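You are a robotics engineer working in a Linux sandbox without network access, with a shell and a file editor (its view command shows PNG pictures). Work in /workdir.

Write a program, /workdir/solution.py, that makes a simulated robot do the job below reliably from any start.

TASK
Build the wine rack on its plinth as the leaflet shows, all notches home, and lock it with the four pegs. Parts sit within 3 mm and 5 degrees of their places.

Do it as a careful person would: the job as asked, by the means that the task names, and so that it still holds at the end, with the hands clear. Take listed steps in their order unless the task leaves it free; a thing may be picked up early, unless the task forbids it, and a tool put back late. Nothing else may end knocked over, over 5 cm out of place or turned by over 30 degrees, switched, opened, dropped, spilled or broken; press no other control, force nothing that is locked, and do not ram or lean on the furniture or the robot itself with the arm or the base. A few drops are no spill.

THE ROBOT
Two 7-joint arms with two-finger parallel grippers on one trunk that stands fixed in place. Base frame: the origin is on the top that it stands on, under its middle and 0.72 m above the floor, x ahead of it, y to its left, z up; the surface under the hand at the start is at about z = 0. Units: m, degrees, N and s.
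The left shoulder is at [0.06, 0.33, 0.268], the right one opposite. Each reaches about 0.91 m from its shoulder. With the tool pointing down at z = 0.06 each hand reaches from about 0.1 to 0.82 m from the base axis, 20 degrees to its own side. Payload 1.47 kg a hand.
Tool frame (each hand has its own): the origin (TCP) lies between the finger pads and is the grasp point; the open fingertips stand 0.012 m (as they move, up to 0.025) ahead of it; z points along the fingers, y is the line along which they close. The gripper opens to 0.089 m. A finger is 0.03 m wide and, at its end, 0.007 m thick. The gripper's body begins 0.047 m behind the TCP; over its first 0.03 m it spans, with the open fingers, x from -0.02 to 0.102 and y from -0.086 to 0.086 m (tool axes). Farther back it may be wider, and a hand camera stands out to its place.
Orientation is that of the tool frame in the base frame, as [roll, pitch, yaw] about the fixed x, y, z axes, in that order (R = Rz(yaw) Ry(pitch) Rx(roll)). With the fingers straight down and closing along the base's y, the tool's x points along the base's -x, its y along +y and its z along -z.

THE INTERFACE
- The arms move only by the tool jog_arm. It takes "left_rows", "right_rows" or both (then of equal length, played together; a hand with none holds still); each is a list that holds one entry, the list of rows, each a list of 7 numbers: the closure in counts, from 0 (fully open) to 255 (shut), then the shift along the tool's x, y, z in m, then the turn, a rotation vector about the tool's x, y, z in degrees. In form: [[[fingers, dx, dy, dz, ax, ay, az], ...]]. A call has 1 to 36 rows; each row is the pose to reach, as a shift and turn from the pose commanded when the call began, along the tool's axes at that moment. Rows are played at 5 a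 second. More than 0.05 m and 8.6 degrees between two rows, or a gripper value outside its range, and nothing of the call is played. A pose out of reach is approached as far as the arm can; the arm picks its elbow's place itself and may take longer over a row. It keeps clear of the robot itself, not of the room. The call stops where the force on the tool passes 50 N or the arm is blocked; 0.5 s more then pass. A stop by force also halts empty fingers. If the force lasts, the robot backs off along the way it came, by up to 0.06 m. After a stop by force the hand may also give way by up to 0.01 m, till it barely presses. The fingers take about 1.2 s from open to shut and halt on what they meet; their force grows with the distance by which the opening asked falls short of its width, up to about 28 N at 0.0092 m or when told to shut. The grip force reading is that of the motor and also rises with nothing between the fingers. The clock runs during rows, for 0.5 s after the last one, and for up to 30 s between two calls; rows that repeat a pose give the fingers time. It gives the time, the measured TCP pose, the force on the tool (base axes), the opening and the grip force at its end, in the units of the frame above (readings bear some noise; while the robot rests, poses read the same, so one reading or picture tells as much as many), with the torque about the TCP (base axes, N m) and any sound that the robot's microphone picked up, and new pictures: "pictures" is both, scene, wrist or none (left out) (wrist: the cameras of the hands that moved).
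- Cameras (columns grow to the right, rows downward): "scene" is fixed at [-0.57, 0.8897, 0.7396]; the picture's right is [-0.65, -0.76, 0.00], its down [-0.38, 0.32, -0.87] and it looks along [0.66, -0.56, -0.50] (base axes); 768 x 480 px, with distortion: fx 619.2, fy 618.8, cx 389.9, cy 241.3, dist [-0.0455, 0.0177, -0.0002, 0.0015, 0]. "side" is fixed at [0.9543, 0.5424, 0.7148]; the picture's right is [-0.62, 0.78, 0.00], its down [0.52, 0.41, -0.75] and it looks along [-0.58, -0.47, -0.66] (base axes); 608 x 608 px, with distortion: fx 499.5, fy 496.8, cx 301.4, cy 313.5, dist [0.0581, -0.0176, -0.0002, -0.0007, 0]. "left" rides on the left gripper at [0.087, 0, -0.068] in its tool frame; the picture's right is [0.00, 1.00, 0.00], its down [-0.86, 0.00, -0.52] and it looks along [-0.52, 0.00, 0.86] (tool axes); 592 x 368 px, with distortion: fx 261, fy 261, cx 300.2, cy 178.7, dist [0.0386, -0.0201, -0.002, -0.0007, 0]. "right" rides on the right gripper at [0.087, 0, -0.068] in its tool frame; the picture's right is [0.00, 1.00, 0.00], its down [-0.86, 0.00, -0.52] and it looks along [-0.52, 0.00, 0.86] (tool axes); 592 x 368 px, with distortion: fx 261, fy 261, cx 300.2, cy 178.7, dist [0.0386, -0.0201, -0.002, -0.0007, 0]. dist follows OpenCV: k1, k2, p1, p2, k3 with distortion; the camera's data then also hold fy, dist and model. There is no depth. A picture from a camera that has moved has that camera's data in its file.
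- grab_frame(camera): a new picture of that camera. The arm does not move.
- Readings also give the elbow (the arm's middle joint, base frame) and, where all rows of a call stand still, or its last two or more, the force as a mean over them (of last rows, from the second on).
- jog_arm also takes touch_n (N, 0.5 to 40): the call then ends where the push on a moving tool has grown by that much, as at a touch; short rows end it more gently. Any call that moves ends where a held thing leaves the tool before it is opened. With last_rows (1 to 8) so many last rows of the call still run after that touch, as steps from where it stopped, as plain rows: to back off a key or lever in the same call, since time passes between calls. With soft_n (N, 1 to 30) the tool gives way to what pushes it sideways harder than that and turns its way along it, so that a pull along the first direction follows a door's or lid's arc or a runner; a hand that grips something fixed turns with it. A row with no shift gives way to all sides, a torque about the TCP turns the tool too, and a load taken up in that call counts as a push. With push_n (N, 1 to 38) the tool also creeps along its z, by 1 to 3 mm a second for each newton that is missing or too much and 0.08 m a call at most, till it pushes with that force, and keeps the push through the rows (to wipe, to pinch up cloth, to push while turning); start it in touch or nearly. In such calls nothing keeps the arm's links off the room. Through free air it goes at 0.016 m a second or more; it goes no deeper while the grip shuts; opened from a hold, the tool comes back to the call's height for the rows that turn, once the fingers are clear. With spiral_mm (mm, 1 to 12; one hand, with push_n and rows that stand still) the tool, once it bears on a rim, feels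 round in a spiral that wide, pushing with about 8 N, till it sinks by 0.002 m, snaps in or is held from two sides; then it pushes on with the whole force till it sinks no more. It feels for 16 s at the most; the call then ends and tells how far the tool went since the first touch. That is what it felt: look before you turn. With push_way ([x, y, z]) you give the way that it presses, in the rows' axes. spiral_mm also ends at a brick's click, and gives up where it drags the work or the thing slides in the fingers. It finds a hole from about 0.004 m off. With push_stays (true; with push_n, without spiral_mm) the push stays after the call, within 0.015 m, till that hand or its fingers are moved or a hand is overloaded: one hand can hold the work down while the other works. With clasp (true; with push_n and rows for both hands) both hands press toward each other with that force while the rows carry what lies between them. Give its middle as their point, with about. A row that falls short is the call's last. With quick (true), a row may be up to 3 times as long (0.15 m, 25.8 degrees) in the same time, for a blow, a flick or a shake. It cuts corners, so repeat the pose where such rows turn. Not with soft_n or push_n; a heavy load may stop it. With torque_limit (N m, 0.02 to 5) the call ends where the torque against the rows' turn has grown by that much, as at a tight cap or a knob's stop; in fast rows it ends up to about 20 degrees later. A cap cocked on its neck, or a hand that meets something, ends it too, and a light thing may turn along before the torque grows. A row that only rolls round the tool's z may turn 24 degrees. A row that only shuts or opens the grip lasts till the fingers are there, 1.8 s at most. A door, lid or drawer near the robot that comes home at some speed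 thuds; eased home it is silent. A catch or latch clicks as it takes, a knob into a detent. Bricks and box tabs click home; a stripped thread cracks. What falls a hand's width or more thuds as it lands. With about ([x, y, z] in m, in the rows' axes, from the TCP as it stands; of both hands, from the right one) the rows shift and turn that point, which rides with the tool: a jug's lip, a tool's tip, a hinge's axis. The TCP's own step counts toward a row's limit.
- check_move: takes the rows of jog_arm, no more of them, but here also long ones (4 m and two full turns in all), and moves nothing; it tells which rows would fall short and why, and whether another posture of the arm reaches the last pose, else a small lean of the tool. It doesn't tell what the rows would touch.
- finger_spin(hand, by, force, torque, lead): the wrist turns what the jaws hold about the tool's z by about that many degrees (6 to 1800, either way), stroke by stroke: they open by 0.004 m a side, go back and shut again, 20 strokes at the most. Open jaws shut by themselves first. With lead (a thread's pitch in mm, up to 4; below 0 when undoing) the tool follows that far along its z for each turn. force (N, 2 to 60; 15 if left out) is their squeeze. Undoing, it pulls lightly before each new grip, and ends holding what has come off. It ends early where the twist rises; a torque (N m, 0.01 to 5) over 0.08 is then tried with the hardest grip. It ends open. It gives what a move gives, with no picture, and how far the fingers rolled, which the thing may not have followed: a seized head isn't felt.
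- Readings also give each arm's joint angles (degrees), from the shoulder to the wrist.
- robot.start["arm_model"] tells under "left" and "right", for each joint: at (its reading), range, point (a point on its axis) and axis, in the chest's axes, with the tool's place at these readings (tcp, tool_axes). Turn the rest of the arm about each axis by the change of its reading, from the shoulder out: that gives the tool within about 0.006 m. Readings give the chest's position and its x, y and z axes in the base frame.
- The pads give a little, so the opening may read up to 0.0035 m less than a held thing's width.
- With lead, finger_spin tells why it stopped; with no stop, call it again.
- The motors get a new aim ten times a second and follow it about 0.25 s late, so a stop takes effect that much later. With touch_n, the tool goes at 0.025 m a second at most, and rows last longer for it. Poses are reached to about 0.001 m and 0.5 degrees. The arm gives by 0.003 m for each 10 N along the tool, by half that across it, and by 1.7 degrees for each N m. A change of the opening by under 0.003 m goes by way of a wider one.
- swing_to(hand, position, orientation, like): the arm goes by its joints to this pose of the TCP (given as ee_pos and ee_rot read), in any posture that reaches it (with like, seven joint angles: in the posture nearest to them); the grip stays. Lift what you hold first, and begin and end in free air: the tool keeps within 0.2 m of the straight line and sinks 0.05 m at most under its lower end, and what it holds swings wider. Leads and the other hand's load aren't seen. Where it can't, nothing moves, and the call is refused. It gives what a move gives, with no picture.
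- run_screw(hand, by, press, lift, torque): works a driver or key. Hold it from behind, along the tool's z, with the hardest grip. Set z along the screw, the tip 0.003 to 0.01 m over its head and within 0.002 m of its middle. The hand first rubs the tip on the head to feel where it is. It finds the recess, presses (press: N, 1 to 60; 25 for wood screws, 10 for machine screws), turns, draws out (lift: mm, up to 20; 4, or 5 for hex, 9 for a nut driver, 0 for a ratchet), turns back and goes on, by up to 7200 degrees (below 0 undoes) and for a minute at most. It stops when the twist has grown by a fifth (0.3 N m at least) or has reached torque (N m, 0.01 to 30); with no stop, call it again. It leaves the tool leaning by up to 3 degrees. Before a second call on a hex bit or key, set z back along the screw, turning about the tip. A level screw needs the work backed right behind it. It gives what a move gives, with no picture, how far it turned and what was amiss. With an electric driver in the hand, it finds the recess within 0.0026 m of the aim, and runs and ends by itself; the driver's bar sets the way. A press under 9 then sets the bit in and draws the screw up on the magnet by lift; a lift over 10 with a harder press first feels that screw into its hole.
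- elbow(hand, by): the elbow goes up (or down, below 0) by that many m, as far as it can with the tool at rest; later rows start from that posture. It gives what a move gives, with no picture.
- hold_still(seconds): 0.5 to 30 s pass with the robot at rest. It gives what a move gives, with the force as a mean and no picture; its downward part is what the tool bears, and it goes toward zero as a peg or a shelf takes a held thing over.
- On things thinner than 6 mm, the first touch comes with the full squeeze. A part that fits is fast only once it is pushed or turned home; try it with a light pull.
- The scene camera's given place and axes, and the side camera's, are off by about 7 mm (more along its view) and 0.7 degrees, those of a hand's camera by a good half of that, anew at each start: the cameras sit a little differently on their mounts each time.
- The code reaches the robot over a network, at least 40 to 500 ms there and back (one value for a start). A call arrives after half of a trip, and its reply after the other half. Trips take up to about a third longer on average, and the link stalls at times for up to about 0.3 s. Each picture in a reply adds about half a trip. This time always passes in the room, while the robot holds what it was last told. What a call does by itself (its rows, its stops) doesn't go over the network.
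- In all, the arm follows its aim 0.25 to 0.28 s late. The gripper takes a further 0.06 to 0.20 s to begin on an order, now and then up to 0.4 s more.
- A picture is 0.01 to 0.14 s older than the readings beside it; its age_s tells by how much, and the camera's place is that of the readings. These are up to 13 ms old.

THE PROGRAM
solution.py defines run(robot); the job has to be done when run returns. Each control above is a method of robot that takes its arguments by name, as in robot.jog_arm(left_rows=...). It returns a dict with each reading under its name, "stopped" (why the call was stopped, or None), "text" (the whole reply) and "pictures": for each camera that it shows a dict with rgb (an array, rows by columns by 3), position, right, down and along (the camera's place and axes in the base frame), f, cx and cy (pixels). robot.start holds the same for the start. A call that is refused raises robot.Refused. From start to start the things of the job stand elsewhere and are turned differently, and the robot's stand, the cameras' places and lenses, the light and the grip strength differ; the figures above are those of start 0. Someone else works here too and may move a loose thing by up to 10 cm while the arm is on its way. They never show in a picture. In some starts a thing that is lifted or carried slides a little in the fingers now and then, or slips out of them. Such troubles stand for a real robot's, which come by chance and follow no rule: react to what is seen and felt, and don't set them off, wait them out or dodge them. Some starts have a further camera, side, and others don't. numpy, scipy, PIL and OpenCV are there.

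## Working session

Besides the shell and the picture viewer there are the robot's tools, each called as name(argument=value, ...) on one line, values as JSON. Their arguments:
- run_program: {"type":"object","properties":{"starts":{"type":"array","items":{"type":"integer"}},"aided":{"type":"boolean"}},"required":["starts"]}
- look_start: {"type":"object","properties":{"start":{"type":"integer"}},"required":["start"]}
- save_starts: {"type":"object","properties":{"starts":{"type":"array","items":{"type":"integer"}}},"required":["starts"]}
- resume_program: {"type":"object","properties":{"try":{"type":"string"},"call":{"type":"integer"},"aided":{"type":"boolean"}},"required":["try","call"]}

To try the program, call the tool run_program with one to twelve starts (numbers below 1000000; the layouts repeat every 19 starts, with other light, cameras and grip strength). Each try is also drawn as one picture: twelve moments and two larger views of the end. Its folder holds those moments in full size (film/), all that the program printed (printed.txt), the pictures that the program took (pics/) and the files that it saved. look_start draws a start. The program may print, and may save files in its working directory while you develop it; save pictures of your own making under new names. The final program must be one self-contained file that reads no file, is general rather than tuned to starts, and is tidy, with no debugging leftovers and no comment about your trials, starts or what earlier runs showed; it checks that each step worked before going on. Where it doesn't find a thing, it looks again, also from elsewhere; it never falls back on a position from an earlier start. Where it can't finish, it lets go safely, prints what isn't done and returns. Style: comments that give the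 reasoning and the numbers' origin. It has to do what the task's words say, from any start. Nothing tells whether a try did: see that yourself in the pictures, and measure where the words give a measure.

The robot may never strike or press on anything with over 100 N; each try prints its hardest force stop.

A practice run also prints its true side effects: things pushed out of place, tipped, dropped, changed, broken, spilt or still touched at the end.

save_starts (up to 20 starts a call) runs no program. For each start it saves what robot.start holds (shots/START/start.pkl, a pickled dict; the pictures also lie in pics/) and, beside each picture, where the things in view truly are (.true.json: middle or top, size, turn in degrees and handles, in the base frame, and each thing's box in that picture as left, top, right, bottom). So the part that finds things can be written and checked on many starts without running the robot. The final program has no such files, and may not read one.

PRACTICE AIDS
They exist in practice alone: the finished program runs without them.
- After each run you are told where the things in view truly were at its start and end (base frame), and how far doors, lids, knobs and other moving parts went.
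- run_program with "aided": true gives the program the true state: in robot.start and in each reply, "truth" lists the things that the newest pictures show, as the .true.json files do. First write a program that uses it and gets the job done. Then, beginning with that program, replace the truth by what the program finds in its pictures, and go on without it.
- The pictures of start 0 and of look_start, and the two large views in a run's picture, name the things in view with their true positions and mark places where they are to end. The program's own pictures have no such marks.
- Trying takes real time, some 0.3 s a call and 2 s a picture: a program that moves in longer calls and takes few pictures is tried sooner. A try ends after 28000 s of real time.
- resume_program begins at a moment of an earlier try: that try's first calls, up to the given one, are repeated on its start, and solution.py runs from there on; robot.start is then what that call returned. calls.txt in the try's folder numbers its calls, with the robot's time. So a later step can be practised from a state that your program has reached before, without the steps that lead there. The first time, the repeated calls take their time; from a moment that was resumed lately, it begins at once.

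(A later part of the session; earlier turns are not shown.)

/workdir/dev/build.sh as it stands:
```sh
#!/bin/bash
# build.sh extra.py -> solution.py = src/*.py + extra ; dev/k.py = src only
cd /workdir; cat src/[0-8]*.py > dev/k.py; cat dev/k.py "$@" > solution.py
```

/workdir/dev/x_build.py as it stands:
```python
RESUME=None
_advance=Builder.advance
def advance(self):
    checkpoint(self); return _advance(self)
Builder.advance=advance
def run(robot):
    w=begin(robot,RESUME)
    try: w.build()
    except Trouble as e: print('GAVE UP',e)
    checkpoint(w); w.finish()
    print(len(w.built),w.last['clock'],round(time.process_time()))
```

```bash
cd /workdir; grep -v "hop\|review" runs/036_start83/log.txt | head -40 | cut -c1-190; echo; grep -v "hop\|review" runs/037_start91/log.txt | head -30 | cut -c1-190
```

```text
1000.4 #545 == checkpoint 9 cpu 1
1017.1 #562   fell home? 8 0.233 422 0.094 (-3.5 0.9 0.6 | 0.25 1.78 -0.24)
1017.1 #562 again side panel 0.290 432 0.260 (470.6 133.0 85.6 | -108.99 -3.04 -48.47)
1017.1 #562   fell home? 8 0.204 382 0.099 (-3.9 1.0 -0.1 | -0.25 1.43 -0.14)
1017.1 #562 again side panel 0.245 315 0.157 (555.7 194.8 85.8 | -90.35 22.90 115.19)
1017.1 #562 again rail 0.671 873 0.622 (361.7 -20.6 9.1 | -67.18 -0.92 -86.86)
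1017.1 #562   way up [0.648 0.148]
1017.1 #562   fell home? 8 0.204 381 0.097 (-4.0 1.1 -0.6 | -0.23 1.40 -0.15)
1017.1 #562 again side panel 0.270 407 0.238 (555.2 202.7 56.6 | 79.46 -4.71 -50.65)
1081.1 #591   fell home? 8 0.209 526 0.129 (-3.5 0.8 1.0 | -0.53 1.08 -0.15)
1081.1 #591 again side panel 0.649 806 0.625 (471.7 -32.0 33.2 | 83.83 -17.09 20.44)
1125.0 #612   fell home? 8 0.210 537 0.137 (-3.4 1.7 0.6 | 0.07 1.18 -0.38)
1125.0 #612 again side panel 0.654 1018 0.626 (471.8 -32.0 33.3 | -83.65 17.13 -159.49)
1206.8 #646   fell home? 8 0.190 677 0.090 (-3.1 0.8 1.3 | -0.26 1.13 -0.42)
1206.8 #646 again side panel 0.665 1391 0.638 (505.5 -131.8 44.3 | 96.44 17.17 -159.51)
       TROUBLE not found: side panel
1206.8 #646 == checkpoint 9 cpu 72
1246.8 #663   fell home? 8 0.193 530 0.104 (-3.8 2.3 -2.7 | 0.54 1.42 0.19)
1246.8 #663 again side panel 0.324 524 0.267 (468.0 136.0 79.0 | 88.46 2.34 128.91)
1309.7 #696   fell home? 8 0.203 683 0.121 (-4.3 1.5 -2.1 | 0.19 1.94 -0.02)
1309.7 #696 again side panel 0.659 906 0.643 (471.7 -32.0 33.1 | -83.83 17.10 -159.56)
1350.3 #716   fell home? 8 0.201 695 0.119 (-4.1 1.6 -1.9 | 0.03 1.85 -0.19)
1350.3 #716 again side panel 0.658 1153 0.644 (505.5 -131.9 44.3 | -96.27 -17.19 20.47)
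1418.9 #746   fell home? 8 0.206 854 0.115 (-4.2 1.8 -1.1 | 0.23 1.66 -0.06)
1418.9 #746 again side panel 0.660 1545 0.637 (505.5 -131.9 44.4 | -96.41 -17.20 20.46)
       TROUBLE not found: side panel
1418.9 #746 == checkpoint 9 cpu 129
1456.1 #763   fell home? 8 0.166 508 0.117 (1.7 -4.5 -3.2 | -2.98 -1.78 -0.10)
1456.1 #763 again side panel 0.410 478 0.359 (469.2 128.0 92.4 | 95.15 -4.80 134.89)
1521.3 #796   fell home? 8 0.186 684 0.125 (2.0 -4.2 -1.0 | -3.36 -0.62 0.38)
1521.3 #796 again side panel 0.663 894 0.646 (471.8 -31.9 33.3 | 83.73 -17.20 20.46)
1564.9 #817   fell home? 8 0.178 701 0.115 (1.5 -4.1 -0.1 | -3.16 -0.34 0.30)
1564.9 #817 again side panel 0.664 1136 0.649 (471.8 -31.9 33.4 | 83.68 -17.24 20.48)
1635.2 #849   fell home? 8 0.165 909 0.124 (-0.9 -1.7 1.8 | -1.76 0.85 0.36)
1635.2 #849 again side panel 0.666 1591 0.637 (471.7 -32.0 33.3 | -83.66 17.20 -159.45)
       TROUBLE not found: side panel
1635.2 #849 == checkpoint 9 cpu 180
1670.2 #865   fell home? 8 0.206 635 0.110 (-3.8 1.8 1.0 | -0.28 1.95 -0.07)
1670.2 #865 again side panel 0.239 574 0.200 (545.4 196.2 68.6 | -72.30 12.80 130.83)
1727.9 #895   fell home? 8 0.202 885 0.104 (-4.3 1.5 -0.5 | -0.20 2.39 -0.23)

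1509.1 #727 == checkpoint 9 cpu 2
1509.1 #727 hand over right [ 55.221   10.8645   0.     128.4361 -70.2521  35.631  -66.8369] [ 16.9145  37.9516   0.      53.6406   9.3975 117.0085 109.0529] (0.0 0.0 98.1 | 180.00 0.00 0.00
       TROUBLE the side panel at (0.621, -0.379, 0.164) slipped out of the right hand
1518.5 #728 == checkpoint 9 cpu 7
1542.0 #742   fell home? 9 0.167 103 0.106 (-0.8 -0.1 1.4 | -1.53 -1.53 -0.25)
1542.0 #742 again side panel 0.724 348 0.643 (594.7 -415.4 -0.3 | -0.23 -0.06 137.51)
1542.0 #742   rack 6 0.178 391 0.169 2.269
1542.0 #742   fell home? 6 0.166 418 0.159 (0.7 -0.4 -1.3 | 1.18 -0.53 0.29)
1542.0 #742 again rail 0.313 211 0.233 (503.0 -153.1 121.6 | 99.67 -33.89 -88.86)
1542.0 #742 again side panel 0.381 35 0.331 (273.2 -235.9 81.5 | 29.10 20.82 131.46)
1542.0 #742   fell home? 6 0.155 420 0.147 (1.0 -0.3 -0.4 | 1.06 -0.38 0.04)
1542.0 #742 again rail 0.303 100 0.289 (467.2 -167.8 118.5 | 48.73 29.95 86.73)
1542.0 #742 again side panel 0.381 29 0.252 (292.6 -260.6 103.2 | 36.01 21.63 130.72)
1542.0 #742 found peg at (0.373, 0.010, 0.032) 0.563 0.464 35
1542.0 #742 found peg at (0.378, 0.011, 0.031) 0.551 0.360 39
1542.0 #742 found peg at (0.370, 0.047, 0.012) 0.548 0.524 32
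1542.0 #742 found peg at (0.367, 0.034, 0.020) 0.535 0.393 41
1542.0 #742 found peg at (0.433, 0.066, 0.001) 0.512 0.461 25
1542.0 #742 found peg at (0.368, 0.036, 0.019) 0.510 0.479 34
1542.0 #742 found peg at (0.373, -0.004, 0.040) 0.503 0.468 34
1542.0 #742 found peg at (0.440, 0.061, 0.005) 0.476 0.274 48
1542.0 #742 found peg at (0.579, -0.047, 0.020) 0.471 0.399 97
       TROUBLE the right arm did not get to its posture: None
1597.4 #766   fell home? 6 0.182 1111 0.159 (-0.2 0.8 -1.8 | -0.34 -0.65 -0.40)
1597.4 #766 again rail 0.697 595 0.674 (356.5 239.6 23.7 | 87.76 0.12 -90.10)
1597.4 #766   way up [0.679 0.259]
1597.4 #766 again side panel 0.677 387 0.611 (221.0 -604.4 5.4 | 66.82 -0.02 136.04)
1597.4 #766 found peg at (0.590, -0.037, 0.008) 0.602 0.572 349
1597.4 #766 found peg at (0.523, -0.299, 0.062) 0.516 0.254 390
1597.4 #766 found peg at (0.589, -0.038, 0.009) 0.516 0.444 295
```

View /workdir/runs/036_start83/film.png

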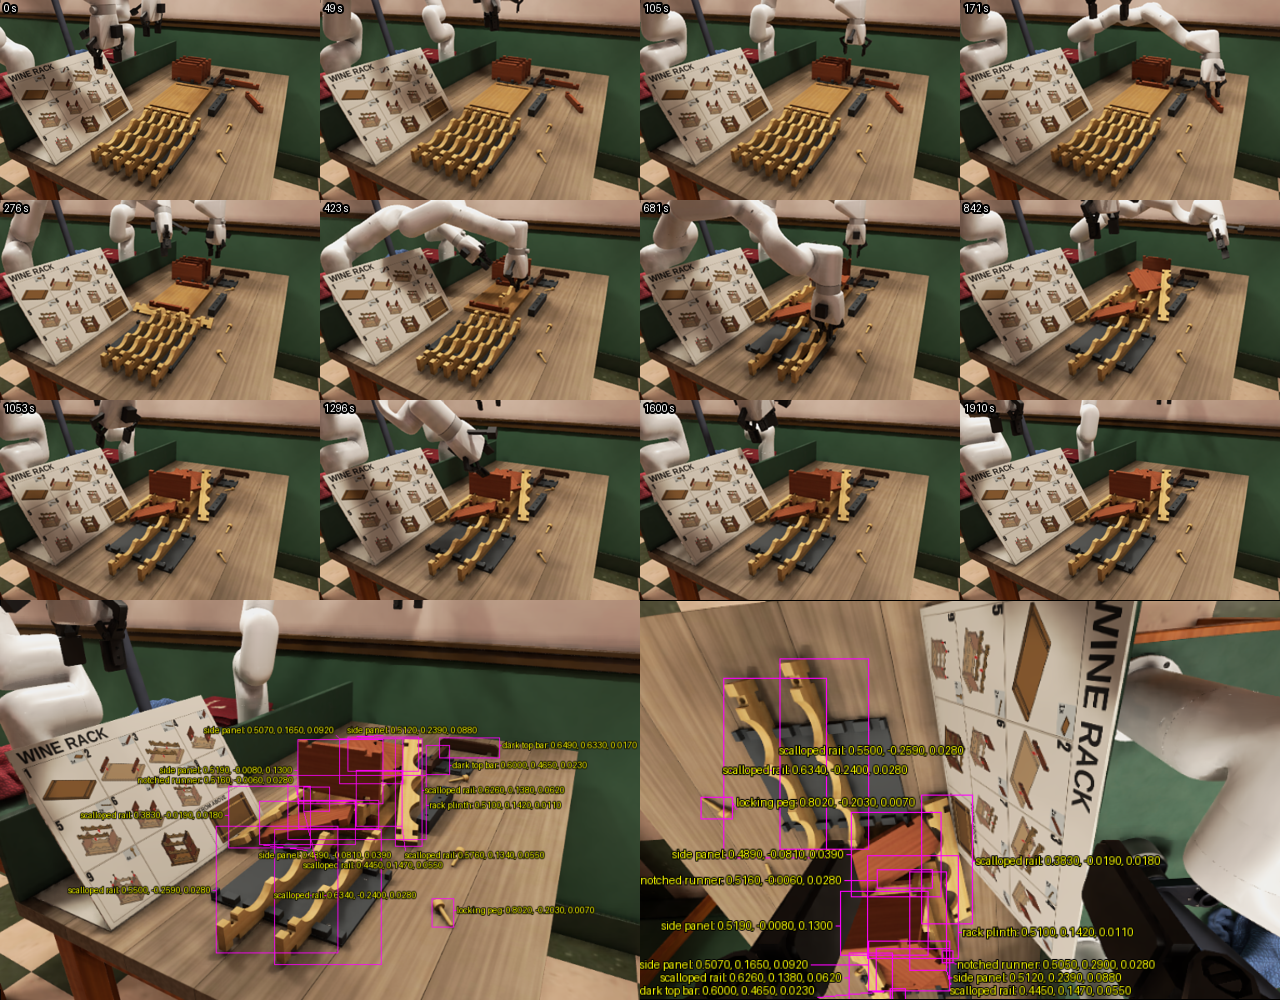

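```bash
cd /workdir; bash dev/build.sh dev/x_common.py dev/x_build.py; df -h /workdir | tail -1; du -sh runs
```

```text
/dev/vda        252G  6.5G   75G   8% /
4.1G	runs
```

run_program(starts=[95,96,97,98,99,100,101,102,103,104,105,106])

```text
start 95: the program ran to its end; ended at 1024 s after 625 calls; force stops 0; side effects: none; picture: runs/038_start95/film.png
truly, at the start (base frame, m): rack plinth middle [0.38, -0.03, 0.011], turned -90.0 degrees; notched runner middle [0.057, -0.163, 0.015], turned -91.0 degrees; notched runner middle [0.332, -0.564, 0.015], turned 158.0 degrees; scalloped rail middle [0.18, 0.304, 0.022], turned -89.0 degrees; scalloped rail middle [0.266, 0.34, 0.028], turned -90.0 degrees; side panel middle [0.469, -0.287, 0.059], turned 0.0 degrees; side panel middle [0.469, -0.339, 0.059], turned 0.0 degrees; scalloped rail middle [0.308, 0.34, 0.028], turned -90.0 degrees; scalloped rail middle [0.35, 0.34, 0.028], turned -90.0 degrees; side panel middle [0.469, -0.391, 0.059], turned 0.0 degrees; side panel middle [0.469, -0.443, 0.059], turned 0.0 degrees; scalloped rail middle [0.392, 0.34, 0.028], turned -90.0 degrees; scalloped rail middle [0.434, 0.34, 0.028], turned -90.0 degrees; dark top bar middle [0.3, -0.365, 0.023], turned -90.0 degrees; dark top bar middle [0.342, -0.365, 0.023], turned -90.0 degrees; locking peg middle [0.089, 0.177, 0.007], turned 160.0 degrees
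truly, at the end (base frame, m): rack plinth middle [0.38, -0.03, 0.011], turned -90.0 degrees; notched runner middle [0.381, -0.178, 0.028], turned -180.0 degrees; notched runner middle [0.38, 0.118, 0.028], turned -180.0 degrees; scalloped rail middle [0.315, -0.031, 0.26], turned -90.0 degrees; scalloped rail middle [0.445, -0.03, 0.152], turned 90.0 degrees; side panel middle [0.38, 0.117, 0.206], turned 180.0 degrees; side panel middle [0.38, -0.178, 0.206], turned 0.0 degrees; scalloped rail middle [0.315, -0.031, 0.152], turned -90.0 degrees; scalloped rail middle [0.315, -0.03, 0.044], turned -90.0 degrees; side panel middle [0.38, -0.178, 0.098], turned 0.0 degrees; side panel middle [0.38, 0.118, 0.098], turned -180.0 degrees; scalloped rail middle [0.445, -0.03, 0.044], turned 90.0 degrees; scalloped rail middle [0.445, -0.031, 0.26], turned -90.0 degrees; dark top bar middle [0.38, 0.117, 0.278], turned 0.0 degrees; dark top bar middle [0.38, -0.178, 0.278], turned 0.0 degrees; locking peg middle [0.316, -0.178, 0.282], turned -165.0 degrees
The rack is built and pegged.
18 1023.5 141

start 96: the program ran to its end; ended at 1072 s after 614 calls; force stops 0; side effects: none; picture: runs/038_start96/film.png
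truly, at the start (base frame, m): rack plinth middle [0.415, 0.192, 0.011], turned -14.0 degrees; notched runner middle [0.73, 0.398, 0.015], turned 91.0 degrees; notched runner middle [0.545, 0.62, 0.015], turned 173.0 degrees; scalloped rail middle [0.676, -0.24, 0.028], turned 90.0 degrees; scalloped rail middle [0.804, -0.172, 0.022], turned -109.0 degrees; side panel middle [0.431, 0.387, 0.059], turned 180.0 degrees; side panel middle [0.431, 0.439, 0.059], turned 180.0 degrees; scalloped rail middle [0.592, -0.24, 0.028], turned 90.0 degrees; scalloped rail middle [0.55, -0.24, 0.028], turned 90.0 degrees; side panel middle [0.431, 0.491, 0.059], turned 180.0 degrees; side panel middle [0.431, 0.543, 0.059], turned 180.0 degrees; scalloped rail middle [0.508, -0.24, 0.028], turned 90.0 degrees; scalloped rail middle [0.466, -0.24, 0.028], turned 90.0 degrees; dark top bar middle [0.6, 0.465, 0.023], turned 90.0 degrees; dark top bar middle [0.826, 0.239, 0.017], turned -105.0 degrees; locking peg middle [0.393, -0.01, 0.007], turned 137.0 degrees
truly, at the end (base frame, m): rack plinth middle [0.415, 0.192, 0.011], turned -14.0 degrees; notched runner middle [0.271, 0.228, 0.028], turned -104.0 degrees; notched runner middle [0.558, 0.156, 0.028], turned 76.0 degrees; scalloped rail middle [0.399, 0.129, 0.26], turned 166.0 degrees; scalloped rail middle [0.43, 0.255, 0.26], turned 166.0 degrees; side panel middle [0.558, 0.156, 0.098], turned 76.0 degrees; side panel middle [0.558, 0.157, 0.206], turned 76.0 degrees; scalloped rail middle [0.43, 0.255, 0.152], turned 166.0 degrees; scalloped rail middle [0.398, 0.129, 0.152], turned -14.0 degrees; side panel middle [0.271, 0.228, 0.098], turned 76.0 degrees; side panel middle [0.27, 0.227, 0.206], turned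 76.0 degrees; scalloped rail middle [0.399, 0.129, 0.044], turned -14.0 degrees; scalloped rail middle [0.43, 0.255, 0.044], turned -14.0 degrees; dark top bar middle [0.271, 0.228, 0.278], turned -104.0 degrees; dark top bar middle [0.558, 0.157, 0.278], turned -104.0 degrees; locking peg middle [0.287, 0.291, 0.282], turned -25.0 degrees
The rack is built and pegged.
18 1072.0 124

start 97: the program ran to its end; ended at 1281 s after 657 calls; force stops 0; side effects: none; picture: runs/038_start97/film.png
truly, at the start (base frame, m): rack plinth middle [0.488, -0.18, 0.011], turned -155.0 degrees; notched runner middle [0.096, -0.549, 0.015], turned 62.0 degrees; notched runner middle [0.153, -0.331, 0.015], turned 100.0 degrees; scalloped rail middle [0.224, 0.24, 0.028], turned -90.0 degrees; scalloped rail middle [0.266, 0.24, 0.028], turned -90.0 degrees; side panel middle [0.469, -0.387, 0.059], turned 0.0 degrees; side panel middle [0.469, -0.439, 0.059], turned 0.0 degrees; scalloped rail middle [0.308, 0.24, 0.028], turned -90.0 degrees; scalloped rail middle [0.35, 0.24, 0.028], turned -90.0 degrees; side panel middle [0.469, -0.491, 0.059], turned 0.0 degrees; side panel middle [0.469, -0.543, 0.059], turned 0.0 degrees; scalloped rail middle [0.392, 0.24, 0.028], turned -90.0 degrees; scalloped rail middle [0.434, 0.24, 0.028], turned -90.0 degrees; dark top bar middle [0.3, -0.465, 0.023], turned -90.0 degrees; dark top bar middle [0.384, -0.663, 0.017], turned -157.0 degrees; locking peg middle [0.157, 0.086, 0.007], turned -17.0 degrees
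truly, at the end (base frame, m): rack plinth middle [0.488, -0.18, 0.011], turned -155.0 degrees; notched runner middle [0.623, -0.117, 0.028], turned 115.0 degrees; notched runner middle [0.354, -0.242, 0.028], turned -65.0 degrees; scalloped rail middle [0.461, -0.12, 0.26], turned -155.0 degrees; scalloped rail middle [0.516, -0.237, 0.26], turned -155.0 degrees; side panel middle [0.355, -0.242, 0.098], turned 115.0 degrees; side panel middle [0.355, -0.241, 0.206], turned 115.0 degrees; scalloped rail middle [0.462, -0.12, 0.152], turned -155.0 degrees; scalloped rail middle [0.516, -0.238, 0.152], turned -155.0 degrees; side panel middle [0.623, -0.116, 0.206], turned 115.0 degrees; side panel middle [0.623, -0.117, 0.098], turned 115.0 degrees; scalloped rail middle [0.516, -0.239, 0.044], turned 25.0 degrees; scalloped rail middle [0.461, -0.121, 0.044], turned -155.0 degrees; dark top bar middle [0.355, -0.241, 0.278], turned -65.0 degrees; dark top bar middle [0.623, -0.116, 0.278], turned -65.0 degrees; locking peg middle [0.327, -0.182, 0.282], turned 9.0 degrees
Setback: the fingers did not get to the runner at (0.153, -0.330, 0.014): out of reach
The rack is built and pegged.
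18 1280.4 163

start 98: the program ran to its end; ended at 1129 s after 621 calls; force stops 0; side effects: none; picture: runs/038_start98/film.png
truly, at the start (base frame, m): rack plinth middle [0.468, 0.179, 0.011], turned -164.0 degrees; notched runner middle [0.122, -0.039, 0.015], turned 97.0 degrees; notched runner middle [0.358, -0.383, 0.015], turned 47.0 degrees; scalloped rail middle [0.224, 0.54, 0.028], turned -90.0 degrees; scalloped rail middle [0.266, 0.54, 0.028], turned -90.0 degrees; side panel middle [0.469, -0.087, 0.059], turned 0.0 degrees; side panel middle [0.469, -0.139, 0.059], turned 0.0 degrees; scalloped rail middle [0.308, 0.54, 0.028], turned -90.0 degrees; scalloped rail middle [0.124, 0.605, 0.022], turned -82.0 degrees; side panel middle [0.469, -0.191, 0.059], turned 0.0 degrees; side panel middle [0.469, -0.243, 0.059], turned 0.0 degrees; scalloped rail middle [0.392, 0.54, 0.028], turned -90.0 degrees; scalloped rail middle [0.434, 0.54, 0.028], turned -90.0 degrees; dark top bar middle [0.3, -0.165, 0.023], turned -90.0 degrees; dark top bar middle [0.342, -0.165, 0.023], turned -90.0 degrees; locking peg middle [0.344, -0.014, 0.007], turned -6.0 degrees
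truly, at the end (base frame, m): rack plinth middle [0.468, 0.179, 0.011], turned -164.0 degrees; notched runner middle [0.326, 0.137, 0.028], turned 106.0 degrees; scalloped rail middle [0.449, 0.239, 0.26], turned -164.0 degrees; scalloped rail middle [0.486, 0.115, 0.152], turned -164.0 degrees; side panel middle [0.61, 0.218, 0.098], turned 106.0 degrees; side panel middle [0.325, 0.136, 0.206], turned -74.0 degrees; scalloped rail middle [0.45, 0.24, 0.152], turned 16.0 degrees; scalloped rail middle [0.485, 0.114, 0.26], turned 16.0 degrees; side panel middle [0.61, 0.218, 0.206], turned -74.0 degrees; side panel middle [0.325, 0.137, 0.098], turned -74.0 degrees; scalloped rail middle [0.45, 0.24, 0.044], turned 16.0 degrees; scalloped rail middle [0.486, 0.115, 0.044], turned 16.0 degrees; dark top bar middle [0.609, 0.218, 0.278], turned 106.0 degrees; dark top bar middle [0.325, 0.136, 0.278], turned -74.0 degrees; locking peg middle [0.591, 0.28, 0.282], turned -24.0 degrees; locking peg middle [0.627, 0.155, 0.282], turned -149.0 degrees
The rack is built and pegged.
18 1129.2 111

start 99: the program ran to its end; ended at 1300 s after 750 calls; force stops 0; side effects: none; picture: runs/038_start99/film.png
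truly, at the start (base frame, m): rack plinth middle [0.464, -0.048, 0.011], turned -28.0 degrees; notched runner middle [0.475, -0.527, 0.015], turned 163.0 degrees; notched runner middle [0.094, -0.243, 0.015], turned -168.0 degrees; scalloped rail middle [0.204, 0.284, 0.029], turned -95.0 degrees; scalloped rail middle [0.266, 0.34, 0.028], turned -90.0 degrees; side panel middle [0.469, -0.287, 0.059], turned 0.0 degrees; side panel middle [0.469, -0.339, 0.059], turned 0.0 degrees; scalloped rail middle [0.308, 0.34, 0.028], turned -90.0 degrees; scalloped rail middle [0.35, 0.34, 0.028], turned -90.0 degrees; side panel middle [0.469, -0.391, 0.059], turned 0.0 degrees; side panel middle [0.469, -0.443, 0.059], turned 0.0 degrees; scalloped rail middle [0.392, 0.34, 0.028], turned -90.0 degrees; scalloped rail middle [0.434, 0.34, 0.028], turned -90.0 degrees; dark top bar middle [0.3, -0.365, 0.023], turned -90.0 degrees; dark top bar middle [0.196, -0.496, 0.017], turned -30.0 degrees; locking peg middle [0.479, 0.172, 0.007], turned -22.0 degrees
truly, at the end (base frame, m): rack plinth middle [0.464, -0.048, 0.011], turned -28.0 degrees; notched runner middle [0.333, 0.023, 0.028], turned -118.0 degrees; notched runner middle [0.594, -0.117, 0.028], turned 62.0 degrees; scalloped rail middle [0.432, -0.105, 0.26], turned -28.0 degrees; scalloped rail middle [0.432, -0.105, 0.152], turned 152.0 degrees; side panel middle [0.594, -0.116, 0.098], turned 62.0 degrees; side panel middle [0.332, 0.023, 0.098], turned 62.0 degrees; scalloped rail middle [0.493, 0.01, 0.152], turned 152.0 degrees; scalloped rail middle [0.433, -0.104, 0.044], turned -28.0 degrees; side panel middle [0.332, 0.022, 0.206], turned 62.0 degrees; side panel middle [0.593, -0.117,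 0.206], turned 62.0 degrees; scalloped rail middle [0.494, 0.01, 0.044], turned -28.0 degrees; scalloped rail middle [0.493, 0.01, 0.26], turned -28.0 degrees; dark top bar middle [0.332, 0.022, 0.278], turned 62.0 degrees; dark top bar middle [0.593, -0.117, 0.278], turned -118.0 degrees; locking peg middle [0.624, -0.059, 0.282], turned -15.0 degrees
Setback: the rail at (0.204, 0.284, 0.029) is caught on something
Setback: the rail at (0.207, 0.284, 0.034) is caught on something
Setback: the rail at (0.206, 0.284, 0.030) is caught on something
The rack is built and pegged.
18 1299.4 168

start 100: the program ran to its end; ended at 1054 s after 639 calls; force stops 0; side effects: none; picture: runs/038_start100/film.png
truly, at the start (base frame, m): rack plinth middle [0.363, 0.14, 0.011], turned -90.0 degrees; notched runner middle [0.566, -0.305, 0.015], turned -177.0 degrees; notched runner middle [0.258, -0.165, 0.021], turned -90.0 degrees; scalloped rail middle [0.224, 0.54, 0.028], turned -90.0 degrees; scalloped rail middle [0.266, 0.54, 0.028], turned -90.0 degrees; side panel middle [0.469, -0.087, 0.059], turned 0.0 degrees; side panel middle [0.469, -0.139, 0.059], turned 0.0 degrees; scalloped rail middle [0.308, 0.54, 0.028], turned -90.0 degrees; scalloped rail middle [0.35, 0.54, 0.028], turned -90.0 degrees; side panel middle [0.469, -0.191, 0.059], turned 0.0 degrees; side panel middle [0.469, -0.243, 0.059], turned 0.0 degrees; scalloped rail middle [0.392, 0.54, 0.028], turned -90.0 degrees; scalloped rail middle [0.434, 0.54, 0.028], turned -90.0 degrees; dark top bar middle [0.3, -0.165, 0.023], turned -90.0 degrees; dark top bar middle [0.123, -0.085, 0.017], turned 96.0 degrees; locking peg middle [0.015, 0.443, 0.007], turned 50.0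 degrees
truly, at the end (base frame, m): rack plinth middle [0.363, 0.14, 0.011], turned -90.0 degrees; notched runner middle [0.364, 0.289, 0.028], turned 180.0 degrees; notched runner middle [0.362, -0.007, 0.028], turned 0.0 degrees; scalloped rail middle [0.43, 0.139, 0.26], turned -90.0 degrees; scalloped rail middle [0.3, 0.14, 0.26], turned -90.0 degrees; side panel middle [0.365, 0.288, 0.098], turned 0.0 degrees; side panel middle [0.365, 0.288, 0.206], turned 0.0 degrees; scalloped rail middle [0.299, 0.14, 0.152], turned 90.0 degrees; scalloped rail middle [0.429, 0.139, 0.152], turned -90.0 degrees; side panel middle [0.364, -0.009, 0.206], turned 180.0 degrees; side panel middle [0.363, -0.008, 0.098], turned 0.0 degrees; scalloped rail middle [0.298, 0.141, 0.044], turned 90.0 degrees; scalloped rail middle [0.428, 0.14, 0.044], turned -90.0 degrees; dark top bar middle [0.364, -0.009, 0.278], turned 0.0 degrees; dark top bar middle [0.366, 0.287, 0.278], turned 180.0 degrees; locking peg middle [0.429, -0.009, 0.282], turned -105.0 degrees
The rack is built and pegged.
18 1053.8 135

start 101: the program ran to its end; ended at 1045 s after 659 calls; force stops 0; side effects: none; picture: runs/038_start101/film.png
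truly, at the start (base frame, m): rack plinth middle [0.536, 0.134, 0.011], turned -175.0 degrees; notched runner middle [0.867, 0.417, 0.018], turned -36.0 degrees; notched runner middle [0.717, 0.607, 0.015], turned 6.0 degrees; scalloped rail middle [0.776, -0.24, 0.028], turned 90.0 degrees; scalloped rail middle [0.734, -0.24, 0.028], turned 90.0 degrees; side panel middle [0.531, 0.387, 0.059], turned 180.0 degrees; side panel middle [0.531, 0.439, 0.059], turned 180.0 degrees; scalloped rail middle [0.692, -0.24, 0.028], turned 90.0 degrees; scalloped rail middle [0.65, -0.24, 0.028], turned 90.0 degrees; side panel middle [0.531, 0.491, 0.059], turned 180.0 degrees; side panel middle [0.531, 0.543, 0.059], turned 180.0 degrees; scalloped rail middle [0.608, -0.24, 0.028], turned 90.0 degrees; scalloped rail middle [0.566, -0.24, 0.028], turned 90.0 degrees; dark top bar middle [0.7, 0.465, 0.023], turned 90.0 degrees; dark top bar middle [0.528, 0.316, 0.017], turned 8.0 degrees; locking peg middle [0.754, 0.268, 0.007], turned -163.0 degrees
truly, at the end (base frame, m): rack plinth middle [0.536, 0.134, 0.011], turned -175.0 degrees; notched runner middle [0.389, 0.122, 0.028], turned -85.0 degrees; notched runner middle [0.684, 0.147, 0.028], turned 95.0 degrees; scalloped rail middle [0.532, 0.201, 0.26], turned 5.0 degrees; scalloped rail middle [0.531, 0.2, 0.044], turned 5.0 degrees; side panel middle [0.39, 0.123, 0.206], turned -85.0 degrees; side panel middle [0.685, 0.148, 0.206], turned -85.0 degrees; scalloped rail middle [0.543, 0.071, 0.26], turned -175.0 degrees; scalloped rail middle [0.532, 0.2, 0.152], turned -175.0 degrees; side panel middle [0.684, 0.148, 0.098], turned -85.0 degrees; side panel middle [0.39, 0.122, 0.098], turned 95.0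 degrees; scalloped rail middle [0.543, 0.07, 0.152], turned 5.0 degrees; scalloped rail middle [0.542, 0.07, 0.044], turned 5.0 degrees; dark top bar middle [0.39, 0.123, 0.278], turned 95.0 degrees; dark top bar middle [0.685, 0.148, 0.278], turned 95.0 degrees; locking peg middle [0.68, 0.213, 0.282], turned 141.0 degrees
The rack is built and pegged.
18 1044.8 131

start 102: the program ran to its end; ended at 997 s after 616 calls; force stops 0; side effects: none; picture: runs/038_start102/film.png
truly, at the start (base frame, m): rack plinth middle [0.51, 0.142, 0.011], turned 92.0 degrees; notched runner middle [0.73, 0.455, 0.02], turned -177.0 degrees; notched runner middle [0.824, 0.255, 0.015], turned 121.0 degrees; scalloped rail middle [0.676, -0.24, 0.028], turned 90.0 degrees; scalloped rail middle [0.634, -0.24, 0.028], turned 90.0 degrees; side panel middle [0.431, 0.387, 0.059], turned 180.0 degrees; side panel middle [0.431, 0.439, 0.059], turned 180.0 degrees; scalloped rail middle [0.592, -0.24, 0.028], turned 90.0 degrees; scalloped rail middle [0.55, -0.24, 0.028], turned 90.0 degrees; side panel middle [0.431, 0.491, 0.059], turned 180.0 degrees; side panel middle [0.431, 0.543, 0.059], turned 180.0 degrees; scalloped rail middle [0.508, -0.24, 0.028], turned 90.0 degrees; scalloped rail middle [0.466, -0.24, 0.028], turned 90.0 degrees; dark top bar middle [0.6, 0.465, 0.023], turned 90.0 degrees; dark top bar middle [0.649, 0.633, 0.017], turned 177.0 degrees; locking peg middle [0.802, -0.203, 0.007], turned -134.0 degrees
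truly, at the end (base frame, m): rack plinth middle [0.51, 0.142, 0.011], turned 92.0 degrees; notched runner middle [0.504, 0.289, 0.028], turned -178.0 degrees; notched runner middle [0.516, -0.007, 0.028], turned 2.0 degrees; scalloped rail middle [0.444, 0.138, 0.26], turned -88.0 degrees; scalloped rail middle [0.574, 0.144, 0.26], turned -88.0 degrees; side panel middle [0.516, -0.007, 0.098], turned -178.0 degrees; side panel middle [0.503, 0.289, 0.206], turned -178.0 degrees; scalloped rail middle [0.575, 0.144, 0.152], turned -88.0 degrees; scalloped rail middle [0.445, 0.138, 0.152], turned -88.0 degrees; side panel middle [0.515, -0.007, 0.206], turned -178.0 degrees; side panel middle [0.504, 0.289, 0.098], turned -178.0 degrees; scalloped rail middle [0.445, 0.139, 0.044], turned -88.0 degrees; scalloped rail middle [0.575, 0.144, 0.044], turned 92.0 degrees; dark top bar middle [0.503, 0.289, 0.278], turned -178.0 degrees; dark top bar middle [0.515, -0.007, 0.278], turned -178.0 degrees; locking peg middle [0.451, -0.009, 0.282], turned 48.0 degrees
The rack is built and pegged.
18 996.7 109

start 103: the program ran to its end; ended at 1261 s after 656 calls; force stops 0; side effects: none; picture: runs/038_start103/film.png
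truly, at the start (base frame, m): rack plinth middle [0.544, 0.135, 0.011], turned 92.0 degrees; notched runner middle [0.842, 0.315, 0.015], turned 101.0 degrees; notched runner middle [0.741, 0.463, 0.015], turned 80.0 degrees; scalloped rail middle [0.814, -0.218, 0.022], turned 53.0 degrees; scalloped rail middle [0.634, -0.24, 0.028], turned 90.0 degrees; side panel middle [0.431, 0.387, 0.059], turned 180.0 degrees; side panel middle [0.431, 0.439, 0.059], turned 180.0 degrees; scalloped rail middle [0.592, -0.24, 0.028], turned 90.0 degrees; scalloped rail middle [0.55, -0.24, 0.028], turned 90.0 degrees; side panel middle [0.431, 0.491, 0.059], turned 180.0 degrees; side panel middle [0.431, 0.543, 0.059], turned 180.0 degrees; scalloped rail middle [0.508, -0.24, 0.028], turned 90.0 degrees; scalloped rail middle [0.466, -0.24, 0.028], turned 90.0 degrees; dark top bar middle [0.6, 0.465, 0.023], turned 90.0 degrees; dark top bar middle [0.376, 0.676, 0.017], turned 160.0 degrees; locking peg middle [0.787, 0.102, 0.007], turned -17.0 degrees
truly, at the end (base frame, m): rack plinth middle [0.544, 0.135, 0.011], turned 92.0 degrees; notched runner middle [0.54, 0.283, 0.028], turned 2.0 degrees; notched runner middle [0.55, -0.013, 0.028], turned -178.0 degrees; scalloped rail middle [0.612, 0.136, 0.26], turned 92.0 degrees; scalloped rail middle [0.482, 0.131, 0.26], turned -88.0 degrees; side panel middle [0.54, 0.282, 0.098], turned -178.0 degrees; side panel middle [0.541, 0.282, 0.206], turned -178.0 degrees; scalloped rail middle [0.48, 0.132, 0.044], turned -88.0 degrees; scalloped rail middle [0.481, 0.132, 0.152], turned -88.0 degrees; side panel middle [0.552, -0.014, 0.206], turned -178.0 degrees; side panel middle [0.551, -0.014, 0.098], turned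 -178.0 degrees; scalloped rail middle [0.611, 0.136, 0.152], turned -88.0 degrees; scalloped rail middle [0.61, 0.137, 0.044], turned 92.0 degrees; dark top bar middle [0.542, 0.281, 0.278], turned 2.0 degrees; dark top bar middle [0.552, -0.015, 0.278], turned 2.0 degrees; locking peg middle [0.487, -0.017, 0.282], turned -4.0 degrees
The rack is built and pegged.
18 1261.0 143

start 104: the program ran to its end; ended at 971 s after 596 calls; force stops 0; side effects: none; picture: runs/038_start104/film.png
truly, at the start (base frame, m): rack plinth middle [0.321, 0.161, 0.011], turned -95.0 degrees; notched runner middle [0.642, 0.527, 0.02], turned -90.0 degrees; notched runner middle [0.577, 0.171, 0.015], turned 11.0 degrees; scalloped rail middle [0.676, -0.24, 0.028], turned 90.0 degrees; scalloped rail middle [0.819, -0.152, 0.022], turned 112.0 degrees; side panel middle [0.431, 0.387, 0.059], turned 180.0 degrees; side panel middle [0.431, 0.439, 0.059], turned 180.0 degrees; scalloped rail middle [0.592, -0.24, 0.028], turned 90.0 degrees; scalloped rail middle [0.55, -0.24, 0.028], turned 90.0 degrees; side panel middle [0.431, 0.491, 0.059], turned 180.0 degrees; side panel middle [0.431, 0.543, 0.059], turned 180.0 degrees; scalloped rail middle [0.413, -0.303, 0.022], turned -89.0 degrees; scalloped rail middle [0.466, -0.24, 0.028], turned 90.0 degrees; dark top bar middle [0.817, 0.308, 0.017], turned -77.0 degrees; dark top bar middle [0.557, 0.531, 0.022], turned 92.0 degrees; locking peg middle [0.659, 0.296, 0.007], turned -22.0 degrees
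truly, at the end (base frame, m): rack plinth middle [0.321, 0.161, 0.011], turned -95.0 degrees; notched runner middle [0.307, 0.015, 0.028], turned 175.0 degrees; notched runner middle [0.334, 0.309, 0.028], turned -5.0 degrees; scalloped rail middle [0.386, 0.157, 0.152], turned 85.0 degrees; scalloped rail middle [0.385, 0.157, 0.26], turned 85.0 degrees; side panel middle [0.334, 0.31, 0.206], turned 175.0 degrees; side panel middle [0.307, 0.015, 0.206], turned 175.0 degrees; scalloped rail middle [0.256, 0.168, 0.044], turned 85.0 degrees; scalloped rail middle [0.256, 0.168, 0.152], turned 85.0 degrees; side panel middle [0.334, 0.31, 0.098], turned 175.0 degrees; side panel middle [0.307, 0.015, 0.098], turned 175.0 degrees; scalloped rail middle [0.256, 0.169, 0.26], turned -95.0 degrees; scalloped rail middle [0.385, 0.156, 0.044], turned -95.0 degrees; dark top bar middle [0.307, 0.016, 0.278], turned -5.0 degrees; dark top bar middle [0.334, 0.311, 0.278], turned 175.0 degrees; locking peg middle [0.27, 0.316, 0.282], turned -48.0 degrees
The rack is built and pegged.
18 970.7 131

start 105: the program ran to its end; ended at 1267 s after 698 calls; force stops 0; side effects: none; picture: runs/038_start105/film.png
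truly, at the start (base frame, m): rack plinth middle [0.534, -0.142, 0.011], turned 177.0 degrees; notched runner middle [0.171, -0.263, 0.015], turned -1.0 degrees; notched runner middle [0.258, -0.465, 0.021], turned -90.0 degrees; scalloped rail middle [0.224, 0.24, 0.028], turned -90.0 degrees; scalloped rail middle [0.266, 0.24, 0.028], turned -90.0 degrees; side panel middle [0.469, -0.387, 0.059], turned 0.0 degrees; side panel middle [0.469, -0.439, 0.059], turned 0.0 degrees; scalloped rail middle [0.308, 0.24, 0.028], turned -90.0 degrees; scalloped rail middle [0.35, 0.24, 0.028], turned -90.0 degrees; side panel middle [0.469, -0.491, 0.059], turned 0.0 degrees; side panel middle [0.469, -0.543, 0.059], turned 0.0 degrees; scalloped rail middle [0.392, 0.24, 0.028], turned -90.0 degrees; scalloped rail middle [0.434, 0.24, 0.028], turned -90.0 degrees; dark top bar middle [0.3, -0.465, 0.023], turned -90.0 degrees; dark top bar middle [0.342, -0.465, 0.023], turned -90.0 degrees; locking peg middle [0.153, 0.208, 0.007], turned -34.0 degrees
truly, at the end (base frame, m): rack plinth middle [0.534, -0.143, 0.011], turned 177.0 degrees; notched runner middle [0.683, -0.151, 0.028], turned 87.0 degrees; notched runner middle [0.387, -0.134, 0.028], turned 87.0 degrees; scalloped rail middle [0.538, -0.079, 0.26], turned 177.0 degrees; scalloped rail middle [0.531, -0.208, 0.044], turned 177.0 degrees; side panel middle [0.387, -0.135, 0.098], turned -93.0 degrees; side panel middle [0.683, -0.151, 0.206], turned 87.0 degrees; scalloped rail middle [0.539, -0.078, 0.044], turned 177.0 degrees; scalloped rail middle [0.532, -0.209, 0.26], turned 177.0 degrees; side panel middle [0.388, -0.136, 0.206], turned 87.0 degrees; side panel middle [0.683, -0.151,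 0.098], turned -93.0 degrees; scalloped rail middle [0.532, -0.208, 0.152], turned -3.0 degrees; scalloped rail middle [0.539, -0.079, 0.152], turned -3.0 degrees; dark top bar middle [0.683, -0.151, 0.278], turned -93.0 degrees; dark top bar middle [0.388, -0.136, 0.278], turned 87.0 degrees; locking peg middle [0.384, -0.201, 0.282], turned -110.0 degrees
Setback: the runner at (0.173, -0.265, 0.017) is caught on something
Setback: the fingers did not get to the runner at (0.173, -0.264, 0.014): out of reach
The rack is built and pegged.
18 1267.0 303

start 106: the program ran to its end; ended at 1080 s after 636 calls; force stops 0; side effects: none; picture: runs/038_start106/film.png
truly, at the start (base frame, m): rack plinth middle [0.427, 0.157, 0.011], turned 6.0 degrees; notched runner middle [0.684, 0.465, 0.021], turned 90.0 degrees; notched runner middle [0.642, 0.465, 0.021], turned 90.0 degrees; scalloped rail middle [0.676, -0.24, 0.028], turned 90.0 degrees; scalloped rail middle [0.634, -0.24, 0.028], turned 90.0 degrees; side panel middle [0.431, 0.387, 0.059], turned 180.0 degrees; side panel middle [0.431, 0.439, 0.059], turned 180.0 degrees; scalloped rail middle [0.854, -0.196, 0.022], turned -84.0 degrees; scalloped rail middle [0.55, -0.24, 0.028], turned 90.0 degrees; side panel middle [0.431, 0.491, 0.059], turned 180.0 degrees; side panel middle [0.431, 0.543, 0.059], turned 180.0 degrees; scalloped rail middle [0.413, -0.303, 0.022], turned 96.0 degrees; scalloped rail middle [0.466, -0.24, 0.028], turned 90.0 degrees; dark top bar middle [0.776, 0.265, 0.017], turned 84.0 degrees; dark top bar middle [0.422, 0.645, 0.017], turned 138.0 degrees; locking peg middle [0.715, 0.122, 0.007], turned 17.0 degrees
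truly, at the end (base frame, m): rack plinth middle [0.427, 0.157, 0.011], turned 6.0 degrees; notched runner middle [0.574, 0.173, 0.028], turned 96.0 degrees; notched runner middle [0.28, 0.142, 0.028], turned 96.0 degrees; scalloped rail middle [0.42, 0.223, 0.152], turned -174.0 degrees; scalloped rail middle [0.435, 0.094, 0.26], turned 6.0 degrees; side panel middle [0.574, 0.174, 0.098], turned -84.0 degrees; side panel middle [0.28, 0.142, 0.206], turned 96.0 degrees; scalloped rail middle [0.42, 0.223, 0.26], turned 6.0 degrees; scalloped rail middle [0.434, 0.093, 0.152], turned -174.0 degrees; side panel middle [0.574, 0.174, 0.206], turned -84.0 degrees; side panel middle [0.28, 0.142, 0.098], turned -84.0 degrees; scalloped rail middle [0.42, 0.222, 0.044], turned 6.0 degrees; scalloped rail middle [0.434, 0.093, 0.044], turned 6.0 degrees; dark top bar middle [0.281, 0.142, 0.278], turned 96.0 degrees; dark top bar middle [0.575, 0.175, 0.278], turned -84.0 degrees; locking peg middle [0.288, 0.078, 0.282], turned -94.0 degrees
The rack is built and pegged.
18 1079.9 112
```

```bash
cd /workdir && cp -r src src_038 && ls && ls runs | tail -20 && wc -l src/* && cat dev/final.py && cat dev/log.sh
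```

```text
dev
dumptruth.py
pics
runs
shots
solution.py
src
src_018
src_022
src_027
src_028
src_029
src_038
start0
v
028_start90
028_start91
028_start92
029_start93
029_start94
035_start90
036_start83
037_start91
038_start100
038_start101
038_start102
038_start103
038_start104
038_start105
038_start106
038_start95
038_start96
038_start97
038_start98
038_start99
    94 src/10_math.py
    92 src/20_kin.py
   237 src/30_shapes.py
   421 src/40_motion.py
   338 src/50_sight.py
   205 src/55_find.py
   258 src/60_watch.py
   179 src/65_search.py
   368 src/70_plan.py
   283 src/80_work.py
   173 src/85_build.py
    11 src/90_run.py
  2659 total
# builds the clean solution.py from src (drops the notes)
import glob,re,ast
s=''.join(open(f).read() for f in sorted(glob.glob('/workdir/src/*.py')))
s=re.sub(r'    def note\(self, \*what\):\n        pass\n\n','',s)
s=re.sub(r'    def log\(self, tag.*\n.*\n\n','',s)
s=re.sub(r'(?m)^ *self\.(note|log)\(.*\n','',s)
t=ast.parse(s)
for f in ast.walk(t):
    if isinstance(f,ast.FunctionDef):
        st={n.id for n in ast.walk(f) if isinstance(n,ast.Name) and isinstance(n.ctx,ast.Store)}|{a.arg for a in f.args.args}
        ld={n.id for n in ast.walk(f) if isinstance(n,ast.Name) and isinstance(n.ctx,ast.Load)}
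        if st-ld-{'_','self'}: print('unused in',f.name,st-ld-{'_','self'})
names=[n.name for n in ast.walk(t) if isinstance(n,(ast.FunctionDef,ast.ClassDef))]+[x.id for n in t.body if isinstance(n,ast.Assign) for x in ast.walk(n) if isinstance(x,ast.Name) and isinstance(x.ctx,ast.Store)]
for n in set(names):
    if len(re.findall(r'\b%s\b'%n,s))<2 and not n.startswith('__'): print('never used',n)
open('/workdir/solution.py','w').write(s); print(s.count('\n'),'lines; longest',max(map(len,s.split('\n'))))
#!/bin/bash
# log.sh run [from-call] : log without the survey
awk -v n=${2:-0} '{c=$2; sub("#","",c)} /found/ && !on {next} /checkpoint/ {on=1} c+0>=n || /TROUBLE/' /workdir/runs/$1/log.txt | cut -c1-${3:-200}
```

```bash
cd /workdir && for s in 99 105 97; do echo == $s; ls runs/038_start$s; grep -n -i -E "caught|out of reach|setback|TROUBLE" runs/038_start$s/log.txt | cut -c1-220; done
```

```text
== 99
calls.txt
cp
film
film.png
log.txt
pics
printed.txt
solution.py
start.pkl
views
111:       TROUBLE the left arm did not get to its posture: None
263:       TROUBLE no free way for the left arm
437:       TROUBLE the rail at (0.204, 0.284, 0.029) is caught on something
480:       TROUBLE the rail at (0.207, 0.284, 0.034) is caught on something
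517:       TROUBLE the rail at (0.206, 0.284, 0.030) is caught on something
== 105
calls.txt
cp
film
film.png
log.txt
pics
printed.txt
solution.py
start.pkl
views
114:       TROUBLE the runner at (0.173, -0.265, 0.017) is caught on something
168: 306.4 #157   down out of reach (-0.0 -1.1 -7.3 | 0.13 0.02 -0.20) [-0.1 -0.1 -0.3]
169:       TROUBLE the fingers did not get to the runner at (0.173, -0.264, 0.014): out of reach
270:       TROUBLE no free way for the left arm
== 97
calls.txt
cp
film
film.png
log.txt
pics
printed.txt
solution.py
start.pkl
views
126: 270.9 #132   down out of reach (0.3 -1.2 -12.3 | -0.00 -0.12 0.06) [ 0.9 -1.4 -0.7]
127:       TROUBLE the fingers did not get to the runner at (0.153, -0.330, 0.014): out of reach
```

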